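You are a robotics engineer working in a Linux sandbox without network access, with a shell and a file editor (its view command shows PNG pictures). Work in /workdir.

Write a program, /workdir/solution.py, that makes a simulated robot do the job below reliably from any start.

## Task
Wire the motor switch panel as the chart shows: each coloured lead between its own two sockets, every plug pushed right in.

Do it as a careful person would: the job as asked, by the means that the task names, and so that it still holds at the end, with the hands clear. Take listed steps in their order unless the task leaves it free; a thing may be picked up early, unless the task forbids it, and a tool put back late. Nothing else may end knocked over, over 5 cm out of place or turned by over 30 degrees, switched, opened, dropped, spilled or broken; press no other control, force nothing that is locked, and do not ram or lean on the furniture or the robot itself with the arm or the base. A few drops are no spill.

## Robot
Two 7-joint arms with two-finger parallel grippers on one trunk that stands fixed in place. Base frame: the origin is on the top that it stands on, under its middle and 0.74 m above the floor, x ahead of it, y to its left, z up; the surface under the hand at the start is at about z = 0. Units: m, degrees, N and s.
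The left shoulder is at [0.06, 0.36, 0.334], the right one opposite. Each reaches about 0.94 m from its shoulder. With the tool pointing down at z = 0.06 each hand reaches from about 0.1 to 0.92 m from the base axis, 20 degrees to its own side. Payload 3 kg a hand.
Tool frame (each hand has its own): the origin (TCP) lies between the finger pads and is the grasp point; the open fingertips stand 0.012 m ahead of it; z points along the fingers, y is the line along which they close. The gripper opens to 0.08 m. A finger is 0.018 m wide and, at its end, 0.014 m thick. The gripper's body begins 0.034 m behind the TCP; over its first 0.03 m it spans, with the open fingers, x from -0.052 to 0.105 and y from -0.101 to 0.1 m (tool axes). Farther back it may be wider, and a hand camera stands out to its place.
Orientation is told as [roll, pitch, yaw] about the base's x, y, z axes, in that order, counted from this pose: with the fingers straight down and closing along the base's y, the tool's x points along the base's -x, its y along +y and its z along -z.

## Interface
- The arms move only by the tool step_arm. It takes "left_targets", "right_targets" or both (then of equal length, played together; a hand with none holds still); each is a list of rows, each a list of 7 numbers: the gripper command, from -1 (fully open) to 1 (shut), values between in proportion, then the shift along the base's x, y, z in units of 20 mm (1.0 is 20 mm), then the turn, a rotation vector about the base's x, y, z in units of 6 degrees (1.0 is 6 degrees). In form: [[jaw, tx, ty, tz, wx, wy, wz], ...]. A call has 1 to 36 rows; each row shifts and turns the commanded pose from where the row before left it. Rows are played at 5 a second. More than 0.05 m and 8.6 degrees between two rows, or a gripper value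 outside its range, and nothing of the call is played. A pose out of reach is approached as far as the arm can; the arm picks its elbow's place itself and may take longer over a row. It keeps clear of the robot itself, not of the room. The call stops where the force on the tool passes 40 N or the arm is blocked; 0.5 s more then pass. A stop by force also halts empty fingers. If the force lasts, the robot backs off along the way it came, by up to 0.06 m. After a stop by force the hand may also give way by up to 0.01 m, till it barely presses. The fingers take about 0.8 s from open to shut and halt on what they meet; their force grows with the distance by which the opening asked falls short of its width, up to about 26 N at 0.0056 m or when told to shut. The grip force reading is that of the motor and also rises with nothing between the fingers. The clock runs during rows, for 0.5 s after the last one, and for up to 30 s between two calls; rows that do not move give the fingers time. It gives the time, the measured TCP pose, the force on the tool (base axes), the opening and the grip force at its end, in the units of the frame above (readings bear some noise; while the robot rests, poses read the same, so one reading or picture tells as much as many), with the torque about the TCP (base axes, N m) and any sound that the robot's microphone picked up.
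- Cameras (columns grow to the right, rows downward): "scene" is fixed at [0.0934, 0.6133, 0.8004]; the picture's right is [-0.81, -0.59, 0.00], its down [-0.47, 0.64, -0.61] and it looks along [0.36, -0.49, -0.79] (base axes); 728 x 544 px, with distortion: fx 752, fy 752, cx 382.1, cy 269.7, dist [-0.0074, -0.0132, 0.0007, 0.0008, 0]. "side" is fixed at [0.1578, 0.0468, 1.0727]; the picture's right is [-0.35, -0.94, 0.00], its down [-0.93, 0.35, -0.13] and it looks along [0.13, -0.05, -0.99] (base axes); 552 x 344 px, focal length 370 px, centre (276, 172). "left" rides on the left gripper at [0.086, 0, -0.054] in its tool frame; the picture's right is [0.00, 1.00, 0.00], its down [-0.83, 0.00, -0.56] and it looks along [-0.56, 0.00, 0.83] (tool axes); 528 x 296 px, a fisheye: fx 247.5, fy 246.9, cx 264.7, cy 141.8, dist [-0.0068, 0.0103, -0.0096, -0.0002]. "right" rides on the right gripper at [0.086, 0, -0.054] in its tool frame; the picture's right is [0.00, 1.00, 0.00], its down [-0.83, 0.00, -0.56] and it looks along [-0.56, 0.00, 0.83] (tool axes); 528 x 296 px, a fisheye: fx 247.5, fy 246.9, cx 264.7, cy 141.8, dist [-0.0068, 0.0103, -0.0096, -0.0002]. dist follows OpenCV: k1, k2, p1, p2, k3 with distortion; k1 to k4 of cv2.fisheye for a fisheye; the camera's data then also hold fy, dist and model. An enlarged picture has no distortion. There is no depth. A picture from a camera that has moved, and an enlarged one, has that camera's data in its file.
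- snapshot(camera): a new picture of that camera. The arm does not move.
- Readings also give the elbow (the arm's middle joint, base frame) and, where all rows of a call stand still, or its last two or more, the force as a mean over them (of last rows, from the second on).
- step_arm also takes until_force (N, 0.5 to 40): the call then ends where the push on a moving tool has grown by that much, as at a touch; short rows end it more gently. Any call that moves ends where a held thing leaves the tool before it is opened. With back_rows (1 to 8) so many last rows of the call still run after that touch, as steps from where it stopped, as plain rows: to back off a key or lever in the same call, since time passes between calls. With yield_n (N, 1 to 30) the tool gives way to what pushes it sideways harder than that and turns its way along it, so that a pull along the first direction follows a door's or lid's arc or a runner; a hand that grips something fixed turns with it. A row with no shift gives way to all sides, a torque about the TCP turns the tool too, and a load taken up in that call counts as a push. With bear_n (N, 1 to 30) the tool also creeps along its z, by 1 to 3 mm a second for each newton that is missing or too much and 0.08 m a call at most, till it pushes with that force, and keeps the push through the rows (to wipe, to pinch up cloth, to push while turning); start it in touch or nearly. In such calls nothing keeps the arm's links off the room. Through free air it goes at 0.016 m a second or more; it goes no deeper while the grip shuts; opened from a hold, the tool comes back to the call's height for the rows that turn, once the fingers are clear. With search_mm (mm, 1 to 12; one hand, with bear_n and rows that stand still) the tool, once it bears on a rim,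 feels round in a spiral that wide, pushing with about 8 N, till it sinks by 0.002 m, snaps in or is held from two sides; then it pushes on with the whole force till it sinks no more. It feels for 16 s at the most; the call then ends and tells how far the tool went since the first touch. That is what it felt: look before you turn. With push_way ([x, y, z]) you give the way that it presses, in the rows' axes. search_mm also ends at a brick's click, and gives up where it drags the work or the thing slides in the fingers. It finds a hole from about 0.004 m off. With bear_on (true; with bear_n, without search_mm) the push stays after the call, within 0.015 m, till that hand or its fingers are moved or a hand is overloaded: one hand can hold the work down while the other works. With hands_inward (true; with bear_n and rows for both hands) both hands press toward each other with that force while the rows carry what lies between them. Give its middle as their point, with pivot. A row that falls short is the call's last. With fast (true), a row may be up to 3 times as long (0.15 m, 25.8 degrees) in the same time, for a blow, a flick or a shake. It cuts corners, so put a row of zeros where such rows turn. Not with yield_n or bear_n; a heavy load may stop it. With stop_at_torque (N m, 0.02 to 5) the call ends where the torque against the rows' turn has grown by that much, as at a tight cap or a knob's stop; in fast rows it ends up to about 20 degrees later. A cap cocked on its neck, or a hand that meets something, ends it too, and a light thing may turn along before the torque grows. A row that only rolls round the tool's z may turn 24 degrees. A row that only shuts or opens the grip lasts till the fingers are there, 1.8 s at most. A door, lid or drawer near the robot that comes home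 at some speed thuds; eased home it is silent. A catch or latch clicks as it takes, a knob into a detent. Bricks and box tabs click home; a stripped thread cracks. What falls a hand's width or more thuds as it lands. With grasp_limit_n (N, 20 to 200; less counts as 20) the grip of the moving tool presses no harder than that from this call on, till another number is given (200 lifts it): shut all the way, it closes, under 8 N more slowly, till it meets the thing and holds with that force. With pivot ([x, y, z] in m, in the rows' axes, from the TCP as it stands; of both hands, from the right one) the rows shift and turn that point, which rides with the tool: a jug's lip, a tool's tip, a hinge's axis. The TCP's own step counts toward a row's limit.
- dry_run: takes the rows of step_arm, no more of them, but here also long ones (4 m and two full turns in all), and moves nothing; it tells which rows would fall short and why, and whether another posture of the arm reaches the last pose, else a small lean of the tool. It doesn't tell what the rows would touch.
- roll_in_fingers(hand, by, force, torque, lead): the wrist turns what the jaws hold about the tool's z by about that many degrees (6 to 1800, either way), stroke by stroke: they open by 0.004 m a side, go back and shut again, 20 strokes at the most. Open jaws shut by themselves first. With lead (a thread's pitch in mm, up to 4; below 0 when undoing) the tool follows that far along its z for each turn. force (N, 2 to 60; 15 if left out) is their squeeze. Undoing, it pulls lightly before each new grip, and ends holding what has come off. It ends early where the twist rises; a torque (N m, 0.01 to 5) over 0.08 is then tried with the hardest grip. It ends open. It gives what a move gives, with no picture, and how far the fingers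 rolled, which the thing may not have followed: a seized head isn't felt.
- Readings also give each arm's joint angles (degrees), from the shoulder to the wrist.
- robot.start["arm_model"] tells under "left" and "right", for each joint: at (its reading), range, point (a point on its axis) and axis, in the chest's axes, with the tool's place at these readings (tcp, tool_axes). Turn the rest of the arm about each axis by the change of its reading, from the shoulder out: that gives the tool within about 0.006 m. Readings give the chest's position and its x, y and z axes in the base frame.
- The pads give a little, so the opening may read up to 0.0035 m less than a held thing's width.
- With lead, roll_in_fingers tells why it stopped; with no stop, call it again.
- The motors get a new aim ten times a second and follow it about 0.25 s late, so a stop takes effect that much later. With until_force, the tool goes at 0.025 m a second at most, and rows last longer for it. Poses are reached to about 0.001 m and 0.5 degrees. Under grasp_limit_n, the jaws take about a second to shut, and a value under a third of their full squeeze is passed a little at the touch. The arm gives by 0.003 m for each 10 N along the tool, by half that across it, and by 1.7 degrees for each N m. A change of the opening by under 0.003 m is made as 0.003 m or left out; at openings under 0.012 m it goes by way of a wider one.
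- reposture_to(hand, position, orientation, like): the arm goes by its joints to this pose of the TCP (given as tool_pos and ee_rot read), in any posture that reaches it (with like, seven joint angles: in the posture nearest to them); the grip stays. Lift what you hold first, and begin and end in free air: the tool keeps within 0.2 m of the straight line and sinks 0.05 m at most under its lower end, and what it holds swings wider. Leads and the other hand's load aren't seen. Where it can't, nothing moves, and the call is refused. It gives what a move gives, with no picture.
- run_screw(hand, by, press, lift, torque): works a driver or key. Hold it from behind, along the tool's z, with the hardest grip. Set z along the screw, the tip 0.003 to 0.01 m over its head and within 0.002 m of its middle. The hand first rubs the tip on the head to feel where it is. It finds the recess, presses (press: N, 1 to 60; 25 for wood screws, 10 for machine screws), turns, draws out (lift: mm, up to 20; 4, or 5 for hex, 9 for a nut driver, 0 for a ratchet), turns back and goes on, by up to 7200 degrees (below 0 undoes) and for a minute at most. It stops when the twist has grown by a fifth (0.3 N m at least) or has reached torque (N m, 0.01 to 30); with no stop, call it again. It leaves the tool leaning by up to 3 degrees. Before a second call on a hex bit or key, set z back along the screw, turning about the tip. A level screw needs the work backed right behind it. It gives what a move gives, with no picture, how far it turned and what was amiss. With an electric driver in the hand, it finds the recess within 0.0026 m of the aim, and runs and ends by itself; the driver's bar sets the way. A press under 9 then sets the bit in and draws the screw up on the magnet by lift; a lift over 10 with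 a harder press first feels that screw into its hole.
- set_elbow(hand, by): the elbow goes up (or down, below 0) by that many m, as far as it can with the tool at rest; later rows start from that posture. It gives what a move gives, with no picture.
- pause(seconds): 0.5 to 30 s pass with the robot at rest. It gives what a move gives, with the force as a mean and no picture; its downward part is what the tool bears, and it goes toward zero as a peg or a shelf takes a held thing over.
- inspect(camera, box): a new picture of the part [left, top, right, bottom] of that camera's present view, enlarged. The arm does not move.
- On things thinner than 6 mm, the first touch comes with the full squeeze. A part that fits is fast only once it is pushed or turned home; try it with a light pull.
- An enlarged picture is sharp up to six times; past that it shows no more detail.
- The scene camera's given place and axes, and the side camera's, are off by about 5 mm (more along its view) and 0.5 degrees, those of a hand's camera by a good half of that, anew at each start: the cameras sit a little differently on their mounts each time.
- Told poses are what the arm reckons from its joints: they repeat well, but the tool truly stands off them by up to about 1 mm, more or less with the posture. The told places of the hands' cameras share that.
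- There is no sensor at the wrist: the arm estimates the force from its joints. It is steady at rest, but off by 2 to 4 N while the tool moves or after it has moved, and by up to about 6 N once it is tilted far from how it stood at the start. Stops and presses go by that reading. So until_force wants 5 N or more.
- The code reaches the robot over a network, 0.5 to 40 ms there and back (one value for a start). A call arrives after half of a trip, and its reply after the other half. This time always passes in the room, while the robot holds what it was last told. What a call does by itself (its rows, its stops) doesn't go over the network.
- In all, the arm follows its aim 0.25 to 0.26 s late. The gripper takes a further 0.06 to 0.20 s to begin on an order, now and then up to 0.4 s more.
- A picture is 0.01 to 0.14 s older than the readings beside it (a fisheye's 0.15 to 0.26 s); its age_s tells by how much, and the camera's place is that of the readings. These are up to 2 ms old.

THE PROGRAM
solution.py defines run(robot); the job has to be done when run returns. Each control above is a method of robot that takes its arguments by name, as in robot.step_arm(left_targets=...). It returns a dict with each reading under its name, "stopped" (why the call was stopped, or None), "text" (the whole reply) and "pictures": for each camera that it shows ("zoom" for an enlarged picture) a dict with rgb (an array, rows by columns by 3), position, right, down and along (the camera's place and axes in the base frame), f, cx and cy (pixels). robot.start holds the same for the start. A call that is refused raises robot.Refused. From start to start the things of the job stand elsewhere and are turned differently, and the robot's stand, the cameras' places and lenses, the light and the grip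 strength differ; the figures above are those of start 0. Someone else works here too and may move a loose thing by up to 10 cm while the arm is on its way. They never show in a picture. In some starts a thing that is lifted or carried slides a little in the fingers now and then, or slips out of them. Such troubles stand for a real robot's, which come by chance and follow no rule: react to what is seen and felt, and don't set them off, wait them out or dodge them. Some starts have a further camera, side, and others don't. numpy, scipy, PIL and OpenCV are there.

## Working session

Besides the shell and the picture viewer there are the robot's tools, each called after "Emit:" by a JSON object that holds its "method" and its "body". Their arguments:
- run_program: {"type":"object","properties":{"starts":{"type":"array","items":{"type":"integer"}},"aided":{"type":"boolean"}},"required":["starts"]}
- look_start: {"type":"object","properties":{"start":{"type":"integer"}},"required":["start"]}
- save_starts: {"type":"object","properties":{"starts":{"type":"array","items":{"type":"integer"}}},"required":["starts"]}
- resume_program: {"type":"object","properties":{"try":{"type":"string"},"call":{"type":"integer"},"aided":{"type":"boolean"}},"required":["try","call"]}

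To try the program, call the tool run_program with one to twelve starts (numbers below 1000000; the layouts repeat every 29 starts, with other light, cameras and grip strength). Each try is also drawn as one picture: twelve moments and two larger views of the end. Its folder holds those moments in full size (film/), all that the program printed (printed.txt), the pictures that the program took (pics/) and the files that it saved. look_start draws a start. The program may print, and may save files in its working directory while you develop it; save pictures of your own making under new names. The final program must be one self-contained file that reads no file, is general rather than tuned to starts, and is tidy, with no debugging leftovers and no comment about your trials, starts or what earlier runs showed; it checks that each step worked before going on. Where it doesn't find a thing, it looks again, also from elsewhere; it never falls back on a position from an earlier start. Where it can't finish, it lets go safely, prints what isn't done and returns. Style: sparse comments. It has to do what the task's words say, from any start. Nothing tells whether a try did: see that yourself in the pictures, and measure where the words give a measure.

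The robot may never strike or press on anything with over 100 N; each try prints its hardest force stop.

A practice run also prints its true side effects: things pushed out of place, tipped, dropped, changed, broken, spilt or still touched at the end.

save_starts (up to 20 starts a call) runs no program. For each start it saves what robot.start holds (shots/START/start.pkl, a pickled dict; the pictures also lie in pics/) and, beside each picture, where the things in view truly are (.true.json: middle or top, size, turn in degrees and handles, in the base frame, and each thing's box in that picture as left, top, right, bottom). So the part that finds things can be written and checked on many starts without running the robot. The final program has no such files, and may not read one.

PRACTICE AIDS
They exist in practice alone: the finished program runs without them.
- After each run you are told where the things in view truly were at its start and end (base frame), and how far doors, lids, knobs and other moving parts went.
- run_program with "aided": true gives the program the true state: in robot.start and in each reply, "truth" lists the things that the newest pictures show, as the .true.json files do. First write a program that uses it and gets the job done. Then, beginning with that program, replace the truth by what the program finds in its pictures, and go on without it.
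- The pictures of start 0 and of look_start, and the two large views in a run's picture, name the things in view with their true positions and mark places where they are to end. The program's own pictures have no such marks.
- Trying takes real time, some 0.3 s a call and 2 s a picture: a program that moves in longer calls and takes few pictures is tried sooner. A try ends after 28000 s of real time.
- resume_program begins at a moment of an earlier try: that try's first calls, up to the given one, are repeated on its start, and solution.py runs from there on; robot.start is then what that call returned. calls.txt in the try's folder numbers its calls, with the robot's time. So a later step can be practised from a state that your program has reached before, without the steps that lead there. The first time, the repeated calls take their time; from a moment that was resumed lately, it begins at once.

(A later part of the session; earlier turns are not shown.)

```bash
cd /workdir; wc -l src/*.py; cat src/h_plan.py
```

```text
  109 src/a_head.py
   30 src/b_calib.py
   87 src/c_panel.py
   45 src/d_chart.py
  158 src/e_leads.py
  152 src/f_survey.py
  155 src/g_arms.py
  286 src/h_plan.py
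  382 src/i_job.py
 1404 total
# kind tells what is gripped: a loose "plug", the "cable", or a plug that is "seated" in the socket source.
# The rest of the lead lies to that side of it. The fingers come down run_in behind it and slide along it.
Hold = namedtuple("Hold", "kind pose side source run_in", defaults=(0, None, 0.0))
# A place in the panel's frame for what is gripped: before a socket, or on the table if socket is None.
Goal = namedtuple("Goal", "cost u v socket")
Move = namedtuple("Move", "hand colour hold goals grasp goal socket")

# The hand's pitch, how far it grips behind the usual place, and the cost of doing so.
STANCES = ((0.0, 0.0, 0.0), (-0.13, 0.0, 0.4), (-0.25, 0.0, 0.8), (-0.25, 0.003, 1.8), (-0.32, 0.003, 3.0),
           (-0.3, 0.009, 2.0), (-0.42, 0.009, 3.0), (0.2, 0.0, 1.5), (0.38, 0.0, 2.5), (0.55, 0.0, 4.0))

# How a hanging lead is laid down: the hand's places (u, v toward the lead's side, z) from the goal's foot.
LAY_DOWN = ((0.05, 0.025, 0.23), (0.0, 0.0, 0.17), (-0.033, -0.007, 0.115), (-0.058, 0.0, 0.06))


def grasp_pose(plug, pitch, back=0.0):
    rise = GRIP_Z - BARREL + 0.007 * abs(pitch)
    return np.r_[plug[:3] + (GRIP_AT - back + rise * np.tan(pitch)) * unit(plug[3]) + rise * UP, plug[3], pitch]


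def opening_for(skew):
    return OPENING - 2 * BARREL + (2 * BARREL + 0.018 * abs(np.sin(skew))) / np.cos(skew)


def approach_path(move):
    """Down to where the hand's camera looks closely at what is to be gripped."""
    x, y, _ = move.grasp[:3] - 0.01 * unit(move.grasp[3])
    return [eased(move.hand, np.array([x, y, z, move.grasp[3], max(move.grasp[4], 0)])) for z in (0.185, 0.105)]


def landing(hold, grasp):
    return grasp - np.r_[hold.run_in * unit(hold.pose[3]), 0, 0]


def likeness(move, miss):
    """Cost of repeating parts of a move that went wrong."""
    same_hand = move.hand == miss.hand
    cost = 1.5 * (same_hand and move.socket is not None and move.socket == miss.socket)
    if np.linalg.norm(move.hold.pose[:3] - miss.hold.pose[:3]) < 0.01:
        cost += 1.5 + same_hand * (1 + (move.grasp[4] == miss.grasp[4])) + 3 * (move.hold.run_in == miss.hold.run_in)
    return cost


def aside(hand):
    return np.array([0.32, SIDES[hand] * 0.64, CARRY_Z, 0.0, 0.0])


class Planner:
    """Decides which lead to take next, by what, with which hand, and where to."""

    def __init__(self, panel, wiring):
        self.panel, self.wiring = panel, wiring
        self.order = sorted(COLOURS, key=lambda c: (not self.is_long(c), np.abs(self.span(c)).max()))
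        self.filled = {}
        self.tries = Counter()
        self.misses = []
        # A cable keeps a kink behind the plug that it hung from, and lies down best if that one is taken again.
        self.hung_by = {}

    def free_sockets(self, colour):
        return [socket for socket in self.wiring[colour] if socket not in self.filled]

    def span(self, colour):
        return SOCKETS[self.wiring[colour]][::-1]

    def is_long(self, colour):
        return np.ptp(self.span(colour)) > 0.2

    def lane_cost(self, colour, v):
        """How much a plug laid down at v would come to lie on other leads that are wired by then."""
        earlier = {socket: c for c in self.order[:self.order.index(colour)] for socket in self.wiring[c]}
        gaps = [1.0]
        for socket, wired in {**earlier, **self.filled}.items():
            low, high = (SOCKETS[socket],) * 2 if self.is_long(wired) else self.span(wired)
            gaps += [max(low - v, v - high)] * (wired != colour)
        return np.clip((0.06 - min(gaps)) / 0.035, 0, 1)

    def blockers(self, survey, colour):
        """Loose leads where this one is to be laid, or on top of it."""
        low, high = self.span(colour)
        zone = survey.zone((-0.17, 0), (low - 0.035, high + 0.035))
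        if not self.is_long(colour):
            lanes = [v + side * LEG_GAP for v in (low, high) for side in (-1, 1)]
            lane = min(lanes, key=lambda v: self.lane_cost(colour, v) + 0.2 * (not low < v < high))
            zone |= survey.zone((-0.2, 0), (min(low, lane) - 0.025, max(high, lane) + 0.025))
        loose = [c for c in COLOURS if c != colour and len(self.free_sockets(c)) == 2 and self.tries[c, "park"] < 4]
        return [c for c in loose if (survey.loose_lead(c) & zone).sum() > 12 or survey.cover(c, colour) > 1.0]

    def agenda(self, survey):
        """Leads that could be taken now, the best first, and whether each only has to be put out of the way."""
        todo = [c for c in self.order if self.free_sockets(c)]
        ready = [c for c in todo if len(self.free_sockets(c)) == 1]
        for i, colour in enumerate(todo):
            low, high = self.span(colour)
            waits = any(self.is_long(c) or (self.span(c)[0] < high and self.span(c)[1] > low) for c in todo[:i])
            if colour not in ready and not waits and not self.blockers(survey, colour):
                ready.append(colour)
        blockers = self.blockers(survey, todo[0])
        order = sorted(blockers, key=lambda b: sum(survey.cover(c, b) for c in blockers if c != b))
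        return [(c, False) for c in ready] + [(c, True) for c in order] + [(c, False) for c in todo if c not in ready]

    def hand_is_clear(self, pose):
        """Whether the gripper's body stays off the table, the panel and the plugs in it."""
        u, v, z = self.panel.local(pose[:3] + HAND_BODY @ attitude(*pose[3:]).T).T
        height = np.where((u > -0.003) & (u < PANEL_DEPTH) & (np.abs(v) < 0.3), 0.085, 0.016)
        height[(u > 0.025) & (u < PANEL_DEPTH) & (v > 0.015) & (v < 0.18)] = 0.099
        height[(u > 0.025) & (u < PANEL_DEPTH) & (v > -0.3) & (v < -0.19)] = 0.132
        for socket in self.filled:
            height[(u > -0.031) & (u < -0.003) & (np.abs(v - SOCKETS[socket]) < 0.01)] = 0.057
        return bool((z > height).all())

    def fingers_are_clear(self, pose, opening):
        """Whether the fingertips come down past the panel's board and the stiff ends of the leads in it."""
        beside = opening / 2 + np.arange(-0.002, 0.018, 0.003)
        tips = lattice([-0.01, 0, 0.01], np.r_[beside, -beside], [0.012]).reshape(-1, 3)
        u, v, z = self.panel.local(pose[:3] + tips @ attitude(*pose[3:]).T).T
        board = (u > -0.014) & (np.abs(v) < PANEL_HALF + 0.003) & (z < 0.016)
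        leads = (u > -0.055) & (np.abs(v[:, None] - SOCKETS[list(self.filled)]) < 0.003).any(1)
        return not ((board | leads) & (u < PANEL_DEPTH)).any()

    def crowding(self, survey, colour, kind, pose):
        """Cost of the other things that lie where the fingers are to come down."""
        spots = lattice(GRIP_AT + np.linspace(-0.011, 0.011, 12), np.arange(-0.025, 0.026, 0.002)).reshape(-1, 2)
        points = pose[:3] + spots @ [unit(pose[3]), unit(pose[3] + np.pi / 2)]
        beside = np.abs(spots[:, 1]) > (0.012 if kind == "plug" else 0.008)
        ink = [survey.at(survey.ink[c] * survey.lead(c), points) * (c != colour or beside) for c in COLOURS]
        return np.max(ink, 0).sum() / 4

    def clear_grasp(self, hold, pitch, back):
        """A grasp with room for the hand, or None. Near the panel the hand stays squarer to it than the plug."""
        skew = wrap(hold.pose[3] - self.panel.yaw)
        for slack in np.sign(skew) * np.arange(0, min(abs(skew) + 0.25, 0.85), 0.1):
            grasp = grasp_pose(hold.pose, pitch, back) - [0, 0, 0, slack, 0]
            if all(self.fingers_are_clear(pose, opening_for(slack)) and self.hand_is_clear(pose)
                   for pose in (grasp, landing(hold, grasp))):
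                return grasp
        return None

    def carry_legs(self, move, grasp):
        """Lift, transfer and way down to the goal. A loose lead is lifted clear, touches down with its
        far plug and is drawn backwards, so that this plug comes to lie flat beside the held one."""
        def at(u, v, z):
            return eased(move.hand, self.panel.pose(u, v, z, grasp[4]))

        def above(z):
            back = np.clip(u0 + 0.05, 0, 0.03) * (abs(v0) < PANEL_HALF + 0.1) * min(z / 0.1, 1)
            return eased(move.hand, np.r_[grasp[:2] - back * self.panel.inward[:2], max(z, grasp[2]), grasp[3:]])

        (u0, v0, _), (u1, v1, _) = self.panel.local(np.array([grasp[:3], move.goal[:3]]))
        last = [move.goal + [0, 0, 0.02 * (move.socket is None), 0, 0]]
        if self.is_long(move.colour) or (move.hold.kind == "plug" and len(self.free_sockets(move.colour)) == 1):
            us = np.linspace(min(u0, -0.065), min(u1, -0.065), 4)
            return [], [], [above(0.05)] + [at(u, v, 0.085) for u, v in zip(us, np.linspace(v0, v1, 4))] + last
        lay_down = [(u1 + u, v1 + v * move.hold.side, z) for u, v, z in LAY_DOWN]
        land, lane, _ = lay_down[0]
        lift = [above(0.06), above(0.13), above(0.2), at(max(u0, -0.07), v0, CARRY_Z)]
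        transfer = [at(-0.03, v0, CARRY_Z)] * int(u0 > -0.03) + [at(-0.03, lane, CARRY_Z), at(land, lane, CARRY_Z)]
        return lift, transfer, [at(*place) for place in lay_down] + last

    def route(self, move):
        """The poses up to the grasp, and those after it."""
        return ([*approach_path(move), landing(move.hold, move.grasp), move.grasp],
                [*sum(self.carry_legs(move, move.grasp), []), move.goal])

    def seated_hold(self, socket, depth=TIP - FRONT):
        return Hold("seated", self.panel.pose(depth - TIP, SOCKETS[socket], SOCKET_Z), source=socket)

    def plug_holds(self, survey, colour, plug):
        """Straight down on a plug, or, where it is hemmed in, down behind it or before it."""
        def crowding(run_in):
            return self.crowding(survey, colour, "plug", plug - np.r_[run_in * unit(plug[3]), 0, 0])

        run_ins = [min(lengths, key=lambda length: crowding(length) + 30 * abs(length))
                   for lengths in ((0.02, 0.035, 0.05), (-0.012, -0.024, -0.036))]
        return [(crowding(0), Hold("plug", plug))] + [
            (3 + 0.3 * crowding(0) + crowding(run_in), Hold("plug", plug, run_in=run_in)) for run_in in run_ins]

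    def holds(self, survey, colour):
        """Places to take a lead by, each with its cost."""
        free = self.free_sockets(colour)
        found = [hold for plug in survey.plugs(colour)[:len(free)] for hold in self.plug_holds(survey, colour, plug)]
        if len(free) == 2 or self.is_long(colour):
            spots = [(9 + 2 * self.tries[colour, "cable"] + self.crowding(survey, colour, "cable", pose),
                      Hold("cable", pose)) for pose in survey.cable_spots(colour)]
            found += sorted(spots, key=first)[:4]
        else:
            found += [(14, self.seated_hold(socket)) for socket in self.wiring[colour] if socket in self.filled]
        lead = self.panel.place(survey.grid[survey.loose_lead(colour)])
        for cost, hold in found:
            across = np.clip((lead - hold.pose[:3]) @ unit(hold.pose[3] + np.pi / 2), -0.04, 0.04).sum()
            side = self.hung_by.get(colour, 1) if hold.kind == "seated" else 1 if across > 0 else -1
            cost += 2 * (len(free) == 2 and side == -self.hung_by.get(colour, 0))
            yield cost, hold._replace(pose=np.r_[hold.pose[:3], wrap(hold.pose[3]), 0], side=side)

    def wiring_cost(self, colour, side, hand):
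        """Cost of plugging a lead in with that hand if it lay handy, and the hand's pitch for that."""
        hold = Hold("plug", self.panel.pose(0.06, SIDES[hand] * 0.45, BARREL), side)
        ways = self.ways(colour, hold, self.socket_goals(colour, hold), [hand])
        return min(((cost, move.grasp[4]) for cost, move in ways), default=(np.inf, 0.0))

    def fetching_cost(self, hand, u, v, pitch=0.0):
        low, high = (self.panel.pose(u - 0.02, v, z, pitch) for z in (GRIP_Z, 0.2))
        return strain(hand, [low, eased(hand, high)]) if self.hand_is_clear(low) else np.inf

    def parking_goals(self, survey, colour, side):
        """Free places beside the panel for a whole lead, from where it can be wired later."""
        free = np.maximum(survey.bare, ndimage.binary_dilation(survey.loose_lead(colour), iterations=3))
        wiring = [(hand, s != side, *self.wiring_cost(colour, s, hand)) for hand, s in product(HANDS, (-1, 1))]
        goals, efforts = [], []
        for u, v, sign in product((-0.1, -0.04, 0.02, 0.08), np.arange(0.38, 0.66, 0.03), (-1, 1)):
            vs = (sign * v - side * 0.045, sign * v + side * 0.1)
            if 0.36 < np.abs(vs).min() and np.abs(vs).max() < survey.VS[-1]:
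                litter = 1 - free[survey.zone((u - 0.18, u + 0.04), vs)].mean()
                efforts.append({hand: self.fetching_cost(hand, u, sign * v) for hand in HANDS})
                later = min(cost + 2 * far + self.fetching_cost(hand, u, sign * v + far * side * LEG_GAP, pitch)
                            for hand, far, cost, pitch in wiring)
                goals.append(Goal(300 * litter + 2 * abs(u + 0.04) + min(later, 14), u, sign * v, None))
        best = {goals[i] for hand, sign in product(HANDS, (-1, 1))
                for i in np.argsort([g.cost + e[hand] + 99 * (sign * g.v < 0) for g, e in zip(goals, efforts)])[:2]
                if goals[i].cost + efforts[i][hand] < 30}
        return sorted(best)

    def resting_goals(self, survey, colour, hold):
        """Places on the table. The long lead, and a lead with one plug in, are only drawn back from the panel."""
        u0, v0, _ = self.panel.local(hold.pose[:3])
        seated = [SOCKETS[socket] for socket in self.wiring[colour] if socket in self.filled]
        if self.is_long(colour):
            return [Goal(0, min(u0 - 0.04, -0.13) if u0 > -0.17 else -0.11, v0, None)]
        if hold.kind == "seated" or not seated:
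            if (colour, hold.side) not in survey.parking:
                survey.parking[colour, hold.side] = self.parking_goals(survey, colour, hold.side)
            return [Goal(cost + abs(v - v0), u - 0.05 * (hold.kind == "cable"), v, None)
                    for cost, u, v, _ in survey.parking[colour, hold.side]]
        goals = [Goal(self.crowding(survey, colour, "plug", self.panel.pose(u, v, BARREL)) / 2
                      + 15 * abs(v - v0) + 2 * self.lane_cost(colour, v), u, v, None)
                 for u, v in product((-0.072, -0.09), seated[0] + np.array([-0.07, -0.05, 0.05, 0.07]))]
        return sorted(goals, key=lambda goal: goal.cost)[:3]

    def socket_goals(self, colour, hold):
        v0 = self.panel.local(hold.pose[:3])[1]
        sockets = [s for s in self.wiring[colour] if s not in self.filled or s == hold.source]
        goals = []
        for socket in sockets:
            crossed = hold.side * (SOCKETS[sockets].mean() - SOCKETS[socket]) < 0
            if len(sockets) == 1:
                cost = 0
            elif self.is_long(colour):
                cost = 20 * crossed + 25 * abs(SOCKETS[socket] - v0) * (abs(SOCKETS[socket] - v0) < 0.2)
            else:
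                cost = 1.5 * crossed + 30 * self.lane_cost(colour, SOCKETS[socket] + hold.side * LEG_GAP)
            cost += 3 * self.tries[socket, "seated"]
            goals.append(Goal(cost, -TIP - STANDOFF, SOCKETS[socket], socket))
        return goals

    def ways(self, colour, hold, goals, hands=HANDS):
        """Moves from this hold to one of the goals that leave room for the hand, each with its cost."""
        for pitch, back, extra in STANCES:
            grasp = self.clear_grasp(hold, pitch, back)
            if grasp is None:
                continue
            extra += 5 * abs(grasp[3] - hold.pose[3])
            extra += not self.hand_is_clear(grasp + np.r_[0.004 * self.panel.inward, 0, 0])
            grasp[3] = wrap(grasp[3])
            for cost, u, v, socket in goals:
                if socket is None:
                    goal = end = grasp_pose(self.panel.pose(u, v, BARREL + 0.001), pitch, back)
                else:
                    goal = grasp_pose(self.panel.pose(u, v, SOCKET_Z - 0.008 + 0.022 * pitch), pitch, back)
                    end = grasp_pose(self.panel.pose(0.005 - FRONT, v, SOCKET_Z), pitch, back)
                if (socket is not None and back > 0.005) or not self.hand_is_clear(end):
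                    continue
                for hand, turns in product(hands, {0, -int(np.sign(grasp[3])) * int(abs(grasp[3]) > 1.5)}):
                    move = Move(hand, colour, hold, goals, grasp + [0, 0, 0, 2 * np.pi * turns, 0], goal, socket)
                    effort = strain(hand, sum(self.route(move), []) + [end]) + abs(turns)
                    effort += max(0.0, -SIDES[hand] * grasp[1], -SIDES[hand] * goal[1])
                    yield cost + extra + effort + sum(likeness(move, miss) for miss in self.misses), move

    def moves(self, survey, colour, park):
        """Ways to get on with this lead, each with its cost."""
        for base, hold in self.holds(survey, colour):
            goals = [] if park or hold.kind == "cable" else self.socket_goals(colour, hold)
            detour = 0 if park else 5 + 4 * self.tries[colour, "park"]
            goals += [goal._replace(cost=goal.cost + detour) for goal in self.resting_goals(survey, colour, hold)]
            yield from ((base + cost, move) for cost, move in self.ways(colour, hold, goals))
```

```bash
cd /workdir; cat src/i_job.py
```

```text
class Job:
    def __init__(self, robot):
        self.arms = Arms(robot)
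        self.panel, self.planner = None, None
        self.table, self.proud = {}, {}
        self.move, self.carrying = None, None

    def calibrate(self):
        arms, unsure = self.arms, list(HANDS)
        for x, pitch in ((0.37, 0.25), (0.40, 0.55), (0.34, 0.0)):
            arms.play({hand: [np.array([x, side * 0.24, 0.27, 0, pitch])] for hand, side in SIDES.items()}, settle=2)
            for hand in list(unsure):
                view = arms.view(hand)
                self.table[hand] = table_colour(view)
                *error, quality = mount_error(view, *arms.frame(hand))
                if quality > 0.5:
                    arms.mount[hand] = np.array(error)
                    unsure.remove(hand)
            if not unsure:
                return
        print("Going on without calibration of these hand cameras:", ", ".join(unsure))

    def locate_panel(self):
        views = []
        for x, y in ((0.35, 0.0), (0.35, 0.14), (0.35, -0.14), (0.42, 0.0)):
            self.arms.play({hand: [eased(hand, np.array([x, y + side * 0.19, 0.17, 0, -0.14]))]
                            for hand, side in SIDES.items()}, settle=2)
            views += [self.arms.view(hand) for hand in HANDS]
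            self.panel = find_panel(views)
            if self.panel:
                return
        raise Trouble("the panel's sockets were not found")

    def locate_chart(self):
        self.arms.opening = dict.fromkeys(HANDS, OPENING)
        for hand, u, v, z in (("right", -0.02, -0.06, 0.27), ("left", -0.02, 0.08, 0.27), ("right", 0.0, -0.2, 0.3),
                              ("left", 0.0, 0.2, 0.3), ("right", -0.08, 0.0, 0.32)):
            self.arms.play({hand: [self.panel.pose(u, v, z, -0.55)], other(hand): [aside(other(hand))]}, settle=2)
            wiring = read_chart(self.arms.view(hand), self.panel)
            if wiring:
                self.planner = Planner(self.panel, wiring)
                return
        raise Trouble("the chart could not be read")

    def look(self, hands, solids):
        hidden = solids + [solid for hand in hands for solid in self.arms.fingers(hand)]
        return Survey(self.panel, [self.arms.view(hand) for hand in hands], hidden)

    def unwind(self, hand):
        """Gets an arm that is stuck at the end of its joints up into free air and into an easy posture."""
        arms = self.arms
        for pitch in (0.3, 0.0, -0.3):
            u, v, z = self.panel.local(arms.aim[hand][:3])
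            if z < 0.27:
                arms.play({hand: [np.r_[self.panel.place([min(u, -0.07), v, 0.3]), arms.aim[hand][3], pitch]]})
        if arms.aim[hand][2] > 0.17 and arms.is_twisted(hand):
            arms.reposture(hand, np.array([0.36, SIDES[hand] * 0.3, 0.35, 0.0, 0.0]))

    def rise_to(self, poses):
        """Takes both hands straight up out of the leads, then to these poses."""
        arms, paths = self.arms, {}
        for hand, pose in poses.items():
            heights = [z for z in (0.09, 0.15) if z > arms.aim[hand][2] + 0.01]
            paths[hand] = [eased(hand, arms.shifted(hand, (z - arms.aim[hand][2]) * UP)) for z in heights] + [pose]
        try:
            arms.move(paths, settle=2)
        except Trouble:
            for hand in HANDS:
                self.unwind(hand)
            arms.move({hand: [pose] for hand, pose in poses.items()}, settle=2)

    def survey(self, attempt):
        """Looks down on the whole table with both hands; later attempts stand elsewhere."""
        du, spread, z = ((0, 0.25, 0.30), (0.07, 0.36, 0.30), (-0.02, 0.17, 0.34))[attempt % 3]
        u = max(-0.07, 0.35 - self.panel.origin[0]) + du
        self.rise_to({hand: self.panel.pose(u, side * spread, z, 0.42) for hand, side in SIDES.items()})
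        survey = self.look(HANDS, board_solids(self.panel) + housing_solids(self.panel, self.planner.filled))
        for hand in filter(self.arms.is_twisted, HANDS):
            self.arms.reposture(hand, self.arms.aim[hand])
        return survey

    def audit(self):
        """Sees from close above which plugs are in their sockets, and which of them stand proud."""
        arms, panel, planner = self.arms, self.panel, self.planner
        self.rise_to({hand: panel.pose(0.03, side * 0.17, 0.2, 0.42) for hand, side in SIDES.items()})
        survey, self.proud = self.look(HANDS, []), {}
        for hand, view, maps in zip(HANDS, survey.views, survey.maps):
            depths = {}
            for colour, socket in ((c, s) for c in COLOURS for s in planner.wiring[c] if SIDES[hand] * SOCKETS[s] > 0):
                plug, score = find_seated_plug(view, maps[colour], panel, SOCKETS[socket])
                planner.filled.pop(socket, None)
                if score > 0.4:
                    planner.filled[socket] = colour
                    corner = np.clip(view.project(plug[:3]) - [48, 30], 0, np.array(view.rgb.shape[1::-1]) - [96, 72])
                    zoom = arms.view(hand, np.r_[corner, corner + [96, 72]].astype(int).tolist())
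                    depths[socket] = panel.local(fit_seated_plug(zoom, plug)[:3])[0] + TIP
                NOTE('seat', socket=socket, score=score, rough=plug, depth=depths.get(socket))
            self.proud.update(shortfalls(depths))
        arms.sounds.clear()

    def first_in_reach(self, options):
        """The cheapest of these moves that the arms can do, or None."""
        graspable, refusals = {}, 0
        for cost, move in sorted((option for option in options if option[0] < np.inf), key=first):
            to_grasp, to_goal = self.planner.route(move)
            idle, key = {other(move.hand): [aside(other(move.hand))]}, (move.hand, *to_grasp[-2])
            if graspable.get(key) is False:
                continue
            if self.arms.can_reach({move.hand: to_grasp + to_goal, **idle}):
                NOTE('plan', colour=move.colour, park=move.socket is None, hand=move.hand, plug=move.hold.pose, grasp=move.grasp, goal=move.goal, socket=move.socket, kind=move.hold.kind, side=move.hold.side, cost=cost, run_in=move.hold.run_in)
                return move
            if key not in graspable:
                graspable[key] = self.arms.can_reach({move.hand: to_grasp + to_goal[:4], **idle})
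            refusals += 1
            if refusals > 100:
                break
        return None

    def choose(self, survey, attempt):
        """The next move. Other leads get their turn once attempts keep failing."""
        for colour, park in self.planner.agenda(survey)[:1 + attempt // 2]:
            move = self.first_in_reach(self.planner.moves(survey, colour, park))
            if move:
                return move
        raise Trouble("no lead is in sight and in reach")

    def approach(self, move):
        self.move = move
        self.arms.move({move.hand: approach_path(move), other(move.hand): [aside(other(move.hand))]}, settle=2)

    def look_closer(self, move):
        """The move again, planned from right above what is to be gripped."""
        near, known = self.look([move.hand], housing_solids(self.panel, self.planner.filled)), move.hold.pose
        poses = near.plugs(move.colour) if move.hold.kind == "plug" else near.cable_spots(move.colour)
        poses = [p for p in poses if np.linalg.norm(p[:2] - known[:2]) < 0.02 and abs(wrap(p[3] - known[3])) < 0.6]
        if not poses:
            raise Trouble(f"the {move.colour} lead is no longer where it was")
        pose, planner = min(poses, key=lambda p: np.linalg.norm(p[:2] - known[:2])), self.planner
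        holds = planner.plug_holds(near, move.colour, pose) if move.hold.kind == "plug" else [(0, Hold("cable", pose))]
        ways = [(base + cost, way) for base, hold in holds
                for cost, way in planner.ways(move.colour, hold._replace(side=move.hold.side), move.goals, [move.hand])]
        better = self.first_in_reach(way for way in ways if abs(way[1].grasp[3] - move.grasp[3]) < 2)
        if not better:
            raise Trouble(f"there is no room for the hand at the {move.colour} lead")
        return better

    def pick(self, move):
        """Takes hold of the lead; returns the plug's middle and direction in tool axes."""
        arms, hand, grasp = self.arms, move.hand, move.grasp
        arms.opening[hand] = opening_for(wrap(grasp[3] - move.hold.pose[3]))
        down = landing(move.hold, grasp)
        arms.move({hand: [eased(hand, down + [0, 0, z, 0, 0]) for z in (0.07, 0.048)]}, step=0.025)
        down += np.r_[arms.lag(hand), 0, 0]
        arms.play({hand: [down + [0, 0, 0.015, 0, 0], down]}, step=0.005, until_force=10)
        if move.hold.run_in and arms.frame(hand)[0][2] < grasp[2] + 0.0012:
            slide = move.hold.run_in * unit(move.hold.pose[3]) + 0.001 * UP
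            arms.play({hand: [arms.shifted(hand, 0.001 * UP), arms.shifted(hand, slide)]}, step=0.005, until_force=10)
        miss = arms.frame(hand)[0] - grasp[:3]
        if miss[2] > 0.0012 + 0.001 * bool(move.hold.run_in) or np.linalg.norm(miss[:2]) > 0.005:
            raise Trouble(f"the fingers met something beside the {move.colour} lead")
        arms.grip(hand, 0.0)
        self.check_grip(move)
        position, axes = arms.frame(hand)
        return [1, 0, 1] * (np.array([move.hold.pose[:3] - position, unit(grasp[3])]) @ axes)

    def check_grip(self, move):
        low, high = (0.0015, 0.008) if move.hold.kind == "cable" else (0.009, 0.013)
        if not low < self.arms.width(move.hand) < high:
            raise Trouble(f"the {move.colour} lead is not between the pads")

    def push(self, hand, distance, **options):
        """Aims the hand that far toward the panel from where it is; the arm's give turns the excess into force."""
        shift = (distance - self.arms.lag(hand) @ self.panel.inward) * self.panel.inward
        self.arms.play({hand: [self.arms.shifted(hand, shift)]}, step=0.004, **options)

    def line_up(self, move, held):
        """Measures plug and ring in one picture and brings the pin before the hole; returns its tip in tool axes."""
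        arms, panel, hand = self.arms, self.panel, move.hand
        view = arms.view(hand, HELD_BOX)
        position, axes = arms.frame(hand)
        direction = axes @ held[1]
        plug, quality = fit_held_plug(view, np.r_[position + axes @ held[0], np.arctan2(direction[1], direction[0]),
                                                  np.arcsin(direction[2])])
        ring, clarity = fit_ring(view, goldness(view, self.table[hand]), panel, SOCKETS[move.socket])
        NOTE('fit', hand=hand, colour=move.colour, socket=move.socket, plug=plug, quality=quality, ring=ring, clarity=clarity, held=held, frame=(position, axes))
        tip = (plug[:3] + TIP * plug_axis(plug) - position) @ axes

        def pose(depth, pitch):
            return np.r_[ring + depth * panel.inward - attitude(panel.yaw, pitch) @ tip, panel.yaw, pitch]

        level = arms.aim[hand][4] + plug[4]
        pitches = [p for p in level + np.linspace(-0.06, 0.06, 9) if self.planner.hand_is_clear(pose(TIP - FRONT, p))]
        if quality < 0.2 or clarity < 0.08 or not pitches:
            raise Trouble(f"the {move.colour} plug cannot be lined up with its socket")
        arms.move({hand: [pose(-0.004, min(pitches, key=lambda p: abs(p - level)))]}, step=0.01, settle=1)
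        position, axes = arms.frame(hand)
        error = ring - position - axes @ tip
        error -= (error @ panel.inward) * panel.inward
        if np.linalg.norm(error) > 0.0004:
            arms.move({hand: [arms.shifted(hand, error)]})
        return tip

    def push_home(self, move, tip):
        """Pushes the pin in, feeling for the hole if need be; returns whether the plug snapped home."""
        arms, hand = self.arms, move.hand

        def depth():
            position, axes = arms.frame(hand)
            return self.panel.local(position + axes @ tip)[0]

        arms.sounds.discard("snap")
        self.push(hand, 0.011 - depth(), settle=1, until_force=13)
        NOTE('enter', depth=depth())
        if depth() < 0.005:
            arms.play({hand: []}, settle=5, bear_n=14, search_mm=5, push_way=self.panel.inward.tolist())
            NOTE('search', depth=depth())
        for force in (21, 25, 34):
            if depth() < 0.005 or "snap" in arms.sounds:
                break
            if force == 25 and depth() > 0.008:
                # A plug that is askew in the grip jams; let go, it lines up with its socket.
                self.push(hand, -0.0005)
                arms.grip(hand, OPENING)
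                arms.grip(hand, 0.0)
                self.check_grip(move)
            self.push(hand, max(TIP - FRONT - depth(), 0) + force / STIFFNESS, settle=1, until_force=33)
            NOTE('push', depth=depth(), snapped="snap" in arms.sounds)
        home = "snap" in arms.sounds
        self.push(hand, -0.0005 if home else -0.008 - depth())
        return home

    def insert(self, move, held):
        for _ in range(2):
            self.check_grip(move)
            if self.push_home(move, self.line_up(move, held)):
                self.planner.filled[move.socket] = move.colour
                return
            self.arms.move({move.hand: [move.goal]}, step=0.01, settle=2)
        raise Trouble(f"the {move.colour} plug did not go home")

    def let_go(self, hand):
        self.carrying = None
        self.arms.grip(hand, max(self.arms.opening[hand], OPENING))
        self.arms.play({hand: [self.arms.shifted(hand, 0.035 * UP)]}, step=0.018)

    def touch_down(self, hand, pose):
        if self.arms.play({hand: [pose]}, step=0.005, until_force=6):
            self.arms.play({hand: [self.arms.shifted(hand, 0.003 * UP)]})

    def hoist(self, move, lift, transfer):
        """Carries a hanging lead, with gentle changes of speed and a rest so that it does not swing."""
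        arms, hand = self.arms, move.hand
        if move.hold.kind == "plug":
            self.planner.hung_by[move.colour] = move.hold.side
        arms.move({hand: lift}, step=0.04, smooth=5)
        self.check_grip(move)
        if arms.is_twisted(hand):
            arms.reposture(hand, lift[-1])
            arms.play({hand: []}, settle=20)
        arms.move({hand: transfer}, step=0.04, settle=10, smooth=5)
        self.check_grip(move)

    def carry_out(self, move):
        arms, planner, hand = self.arms, self.planner, move.hand
        self.approach(move)
        if move.hold.kind != "seated":
            move = self.move = self.look_closer(move)
        held = self.pick(move)
        self.carrying = hand
        planner.tries[move.colour, move.hold.kind] += 1
        planner.tries[move.colour, "park"] += move.socket is None
        if move.hold.kind == "seated":
            planner.tries[move.hold.source, "seated"] += 1
            del planner.filled[move.hold.source]
            self.push(hand, -0.035)
            self.check_grip(move)
            arms.sounds.clear()
        lift, transfer, last = planner.carry_legs(move, arms.aim[hand])
        if lift:
            self.hoist(move, lift, transfer)
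        arms.move({hand: last}, step=0.025, settle=0 if move.socket is None else 2)
        if move.socket is None:
            self.check_grip(move)
            self.touch_down(hand, move.goal)
        else:
            self.insert(move, held)
        self.let_go(hand)

    def press_again(self, socket):
        """Grips a plug that stands proud and pushes it the rest of the way."""
        planner, gap = self.planner, self.proud[socket]
        planner.tries[socket, "press"] += 1
        hold = planner.seated_hold(socket, TIP - FRONT - gap)
        move = self.first_in_reach(planner.ways(planner.filled[socket], hold, [Goal(0, -TIP, SOCKETS[socket], socket)]))
        if not move:
            raise Trouble(f"the {planner.filled[socket]} plug that stands proud is out of reach")
        self.approach(move)
        self.pick(move)
        self.push(move.hand, gap + 22 / STIFFNESS, settle=2, until_force=28)
        self.push(move.hand, -0.0005)
        self.let_go(move.hand)

    def set_down(self, hand):
        """Lowers what is carried onto the table in front of the panel; returns whether there was a way."""
        arms = self.arms
        u, v, z = self.panel.local(arms.aim[hand][:3])
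        for spot in product((min(u, -0.11), -0.075), (v, v - 0.06, v + 0.06, 0.0)):
            path = [eased(hand, self.panel.pose(*at, arms.aim[hand][4]))
                    for at in ((spot[0], v, z), (*spot, max(z, 0.085)), (*spot, 0.05))]
            if arms.can_reach({hand: path}):
                arms.play({hand: path}, step=0.025)
                self.touch_down(hand, arms.shifted(hand, -0.032 * UP))
                return True
        return False

    def recover(self):
        """Sets down whatever is carried and opens the hands."""
        arms, hand = self.arms, self.carrying
        if hand and arms.width(hand) > 0.0015 and not self.set_down(hand) and arms.aim[hand][2] > 0.1:
            self.unwind(hand)
            self.set_down(hand)
        for hand in HANDS:
            if arms.opening[hand] == 0:
                self.let_go(hand)

    def is_wired(self):
        return len(self.planner.filled) == len(SOCKETS)

    def advance(self, failures):
        """Does the next step; returns whether there is nothing left to do."""
        if self.is_wired() or failures % 3 == 2 or "pop" in self.arms.sounds:
            self.audit()
            for socket in self.proud:
                if self.planner.tries[socket, "press"] < 3:
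                    self.press_again(socket)
                    return False
            if self.is_wired():
                return True
        self.carry_out(self.choose(self.survey(failures), failures))
        return False

    def work(self):
        self.calibrate()
        self.locate_panel()
        self.locate_chart()
        failures = 0
        for _ in range(90):
            self.move = None
            try:
                if self.advance(failures):
                    return
                failures = 0
            except (Trouble, self.arms.robot.Refused) as trouble:
                print("Trying again:", trouble)
                NOTE('trouble', text=str(trouble))
                self.planner.misses += [self.move] if self.move else []
                self.recover()
                failures += 1
                if failures > 11:
                    break
        raise Trouble("too many attempts failed")

    def withdraw(self):
        for hand in HANDS:
            self.arms.play({hand: [self.arms.shifted(hand, max(0.3 - self.arms.aim[hand][2], 0) * UP)]})

    def left_undone(self):
        if self.planner is None:
            return ["no lead is wired"]
        return ([f"the {colour} lead is not wired" for colour in COLOURS if self.planner.free_sockets(colour)]
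                + [f"a {self.planner.filled.get(socket)} plug may not be right in" for socket in self.proud])


def run(robot):
    job = Job(robot)
    try:
        job.work()
    except (Trouble, robot.Refused) as trouble:
        print("Giving up:", trouble)
    job.withdraw()
    undone = job.left_undone()
    print("Not done: " + "; ".join(undone) if undone else "All six leads are wired and every plug is right in.")
```

```bash
cd /workdir; cat src/a_head.py src/b_calib.py src/c_panel.py src/d_chart.py
```

```text
"""Wires the motor switch panel: reads the chart, then plugs in one lead after another."""
from collections import Counter, namedtuple
from itertools import combinations, product

import cv2
import numpy as np
from scipy import ndimage
from scipy.spatial.transform import Rotation

SIDES = {"left": 1, "right": -1}
HANDS = tuple(SIDES)
COLOURS = ("red", "blue", "white", "yellow", "black", "green")
UP = np.array([0.0, 0.0, 1.0])

# Sockets from left to right, measured along the panel from its middle.
SOCKETS = np.array([261, 223, 159, 121, 57, 19, -45, -83, -121, -159, -223, -261]) / 1000
SOCKET_Z, RING = 0.050, 0.0075
PANEL_HALF = 0.315
PANEL_DEPTH = 0.11

# A plug along its axis, from its middle: pin tip, barrel front and rear, end of the cone.
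TIP, FRONT, REAR, TAIL = 0.026, 0.010, -0.018, -0.026
BARREL = 0.006
LEG_GAP = 0.066

OPENING = 0.020
GRIP_AT, GRIP_Z = -0.009, 0.0132
CARRY_Z = 0.335
SHOULDER = np.array([0.06, 0.36, 0.334])
UPPER_ARM, FOREARM = 0.327, 0.393
CALL_ROWS = 36
STIFFNESS = 2100
EASY_POSTURE = [0, -20, 0, 145, 0, 75, 0]
STANDOFF = 0.010
HELD_BOX = [200, 206, 328, 286]


class Trouble(Exception):
    """A step did not work out; the job goes on from a fresh look."""


def first(pair):
    return pair[0]


def other(hand):
    return HANDS[1 - HANDS.index(hand)]


def unit(angle):
    return np.array([np.cos(angle), np.sin(angle), 0.0])


def wrap(angle):
    return (angle + np.pi) % (2 * np.pi) - np.pi


def attitude(yaw=0.0, pitch=0.0, roll=0.0):
    """Tool axes as columns. A pitch below zero points the fingers forward."""
    return Rotation.from_euler("xyz", [roll, pitch, yaw]).as_matrix() @ np.diag([-1.0, 1.0, -1.0])


def lattice(*axes):
    return np.stack(np.meshgrid(*axes, indexing="ij"), -1)


def search(score, centre, span, steps, rounds=3):
    """Coarse-to-fine grid search for the best score; returns the parameters and that score."""
    centre, span, steps = np.array(centre, float), np.array(span, float), np.array(steps)
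    for _ in range(rounds):
        grid = lattice(*[np.linspace(c - s, c + s, n) for c, s, n in zip(centre, span, steps)])
        grid = grid.reshape(-1, len(centre))
        values = np.concatenate([score(grid[i:i + 2000]) for i in range(0, len(grid), 2000)])
        centre = grid[values.argmax()]
        span = 2 * span / np.maximum(steps - 1, 1)
        steps = np.minimum(steps, 7)
    return centre, values.max()


class View:
    """A picture with its camera."""

    def __init__(self, picture, shift=0.0, turn=(0.0, 0.0, 0.0)):
        self.rgb = picture["rgb"].astype(np.float32)
        self.origin = np.array(picture["position"], float) + shift
        self.axes = Rotation.from_rotvec(turn).apply([picture["right"], picture["down"], picture["along"]])
        self.focal = np.array([picture["f"], picture.get("fy", picture["f"])], float)
        self.centre = np.array([picture["cx"], picture["cy"]], float)
        self.fisheye = picture["dist"] if picture.get("model") == "fisheye" else None

    def project(self, points):
        q = ((points - self.origin) @ self.axes.T).astype(np.float32)
        if self.fisheye is None:
            scale = 1 / np.maximum(q[..., 2], 1e-4)
        else:
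            radius = np.hypot(q[..., 0], q[..., 1]) + 1e-9
            angle = np.minimum(np.arctan2(radius, q[..., 2]), 1.3)
            scale = angle * (1 + angle ** 2 * np.polyval(self.fisheye[::-1], angle ** 2)) / radius
        return q[..., :2] * scale[..., None] * self.focal + self.centre

    def sample(self, image, points, outside=0.0):
        """Values of an image of this view at points in space."""
        uv = self.project(points).astype(np.float32)
        flat = uv.reshape(-1, 2)
        padded = np.resize(flat, (len(flat) // 1000 + 1, 1000, 2))
        values = cv2.remap(image, padded, None, cv2.INTER_LINEAR, borderValue=(outside,) * 4)
        return values.reshape(-1, *image.shape[2:])[:len(flat)].reshape(*uv.shape[:-1], *image.shape[2:])


def mount_error(view, position, axes):
    """Shift and turn of the camera on its mount (tool axes), from the edges of the fully open fingers."""
    # Edges in mm (outward from the pad, along the tool), with the brighter side on their left.
    edges = [((9.1, -4), (9.1, 8), 8), ((0.4, -13), (6.3, -7), 8), ((14.1, 8), (14.1, -4), 3),
             ((17, -19.5), (9, -7), -3), ((25.5, -20.1), (16, -6.2), -3),
             ((7.5, 9.9), (0, 9.9), 3), ((10, 9.9), (13.3, 9.9), 2)]
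    marks = []
    for a, b, count in edges:
        along = np.subtract(b, a)
        normal = np.sign(count) * np.array([along[1], -along[0]]) / np.linalg.norm(along)
        marks += [[p + 0.6 * normal, p - 0.6 * normal] for p in np.linspace(a, b, abs(count))]
    marks = np.array(marks) / 1000
    points = np.concatenate([np.stack([np.full(marks.shape[:2], 0.009), side * (0.04 + marks[..., 0]),
                                       marks[..., 1]], -1) for side in (-1, 1)])
    grey = cv2.GaussianBlur(view.rgb.mean(2), (0, 0), 0.8)
    grey /= np.median(grey)

    eye, along = (view.origin - position) @ axes, view.axes[2] @ axes

    def contrast(errors):
        rays = points - eye - errors[:, None, None, :3]
        rays -= errors[:, 3, None, None, None] * np.cross(along, rays)
        level = view.sample(grey, view.origin + rays @ axes.T)
        return np.tanh(2 * (level[..., 0] - level[..., 1])).mean(1)

    error, _ = search(contrast, [0, 0, 0, 0], [0.014, 0.012, 0.017, 0], [29, 25, 35, 1], rounds=1)
    error, quality = search(contrast, error, [0.0015, 0.0015, 0.0015, 0.018], [7, 7, 7, 9])
    return error[:3], error[3] * along, quality


class Panel:
    """Frame of the panel: u runs into its face, v along it to the left, z stays z."""

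    def __init__(self, x, y, yaw):
        self.origin, self.yaw = np.array([x, y, 0.0]), yaw
        self.inward, self.left = unit(yaw), unit(yaw + np.pi / 2)
        self.axes = np.array([self.inward, self.left, UP])

    def place(self, uvz):
        return self.origin + np.asarray(uvz) @ self.axes

    def local(self, points):
        return (points - self.origin) @ self.axes.T

    def pose(self, u, v, z, pitch=0.0):
        """A tool pose that faces the panel."""
        return np.r_[self.place([u, v, z]), self.yaw, pitch]


def table_colour(view):
    """Median colour of the table top in front of the robot."""
    spots = lattice(np.arange(0.18, 0.40, 0.005), np.arange(-0.45, 0.45, 0.005), [0.0]).reshape(-1, 3)
    colours = view.sample(view.rgb, spots)
    return np.median(colours[colours.sum(1) > 60], 0)


def goldness(view, table):
    rgb = cv2.GaussianBlur(view.rgb, (0, 0), 0.6) / table * np.float32([1.0, 0.87, 0.73])
    return np.clip((np.minimum(rgb[..., 0], 1.2 * rgb[..., 1]) - rgb[..., 2]) / (rgb.mean(2) + 0.3), 0, 0.6)


def ring_score(view, gold, centres, yaw=0.0):
    """How much each point looks like the middle of a socket's gold ring."""
    turns = np.linspace(0, 2 * np.pi, 10, endpoint=False)[:, None]
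    circle = np.cos(turns) * unit(yaw + np.pi / 2) + np.sin(turns) * UP
    ring, around = (view.sample(gold, centres[..., None, :] + r * circle) for r in (0.0052, 0.0105))
    return ring.mean(-1) - ring.std(-1) - around.mean(-1) - 0.4 * view.sample(gold, centres)


def find_ring(view, gold, panel, v):
    """Middle of the ring near v in a distant picture, and its score."""
    spot, score = search(lambda uvz: ring_score(view, gold, panel.place(uvz), panel.yaw),
                         [0, v, SOCKET_Z], [0.006, 0.006, 0], [17, 17, 1])
    return panel.place(spot), score


def fit_ring(view, gold, panel, v):
    """Middle of the ring near v, from its outer edge in an enlarged picture, and its score."""
    turns = np.linspace(0, 2 * np.pi, 32, endpoint=False)[:, None]
    circle = np.cos(turns) * panel.left + np.sin(turns) * UP

    def edge(uvz):
        inner, outer = (view.sample(gold, panel.place(uvz)[:, None] + (RING + r) * circle) for r in (-0.0004, 0.0004))
        return (inner - outer).mean(1)

    spot, score = search(edge, [0, v, SOCKET_Z], [0, 0.006, 0.006], [1, 31, 31])
    return panel.place(spot), score


def find_panel(views):
    """Fits the row of twelve rings; returns None unless nearly all of them are seen."""
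    step = 0.002
    xs, ys = np.arange(0.32, 0.62, step), np.arange(-0.6, 0.6, step)
    golds = [goldness(view, table_colour(view)) for view in views]
    spots = lattice(xs, ys, [SOCKET_Z])[:, :, 0]
    rings = np.max([ring_score(view, gold, spots) for view, gold in zip(views, golds)], 0)
    rings = ndimage.gaussian_filter(np.clip(ndimage.maximum_filter(rings, 3), 0, 0.15), 1)

    def row_score(poses):
        x, y, yaw = poses.T[..., None]
        cells = [(x - SOCKETS * np.sin(yaw) - xs[0]) / step, (y + SOCKETS * np.cos(yaw) - ys[0]) / step]
        return ndimage.map_coordinates(rings, cells, order=0).sum(1)

    rough = Panel(*search(row_score, [0.46, 0, 0], [0.12, 0.3, 0.3], [61, 151, 61], rounds=1)[0])
    seen = []
    for v in SOCKETS:
        centre, score = max((find_ring(view, gold, rough, v) for view, gold in zip(views, golds)),
                            key=lambda found: found[1])
        if score > 0.06:
            seen.append((v, *centre[:2]))
    if len(seen) < 11:
        return None
    seen = np.array(seen)
    (dx, dy), (x, y) = np.polyfit(seen[:, 0], seen[:, 1:], 1)
    return Panel(x, y, np.arctan2(-dx, dy))


def read_chart(view, panel):
    """Follows lines across the chart's wires and returns {colour: its two sockets}, or None."""
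    heights, widths = np.arange(0.36, 0.06, -0.001), np.arange(0.42, -0.42, -0.001)
    picture = view.sample(view.rgb, panel.place(lattice([0.25], widths, heights)[0].swapaxes(0, 1)))
    paper = cv2.blur(cv2.morphologyEx(picture, cv2.MORPH_CLOSE, np.ones((25, 25), np.uint8)), (15, 15))
    card = paper.min(2) > 0.72 * np.percentile(paper.min(2), 97)
    red, green, blue = np.moveaxis(picture / (paper + 1), -1, 0)
    inks = {"red": red - np.maximum(green, blue) > 0.17,
            "blue": blue - np.maximum(red, green) > 0.12,
            "yellow": np.minimum(red, green) - blue > 0.25,
            "green": green - np.maximum(red, blue) > 0.07}
    inks["red"] &= ~inks["yellow"]
    coloured = ndimage.binary_dilation(np.any(list(inks.values()), 0), iterations=2)
    inks["black"] = (np.maximum(np.maximum(red, green), blue) < 0.5) & ~coloured
    columns, votes = np.arange(len(widths)), []
    for slope in np.arange(-0.1, 0.11, 0.02):
        for row in range(0, len(heights), 2):
            rows = np.clip(row + slope * (columns - columns.mean()), 0, len(heights) - 1).astype(int)
            wires = []
            for colour, ink in inks.items():
                ends = np.flatnonzero(np.diff(np.r_[0, (ink & card)[rows, columns], 0]))
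                runs = [(a + b) / 2 for a, b in ends.reshape(-1, 2) if 2 <= b - a <= 16]
                if len(runs) != 2:
                    break
                wires += [(at, colour) for at in runs]
            else:
                votes += match_terminals(sorted(wires))
    best = max(votes, key=votes.count, default=None)
    if best is None or votes.count(best) < max(4, 0.7 * len(votes)):
        return None
    return {colour: [i for i, c in enumerate(best) if c == colour] for colour in COLOURS}


def match_terminals(wires):
    """Spreads ten inked wires over the twelve terminals; the two left over take the white one."""
    at, found = np.array([w[0] for w in wires]), []
    for blank in combinations(range(12), 2):
        spacing = np.delete(SOCKETS, blank)
        error = np.polyval(np.polyfit(spacing, at, 2), spacing) - at
        if np.abs(error).max() < 0.012 * np.ptp(at):
            colours = iter(w[1] for w in wires)
            found.append(tuple("white" if i in blank else next(colours) for i in range(12)))
    return found if len(found) == 1 else []
```

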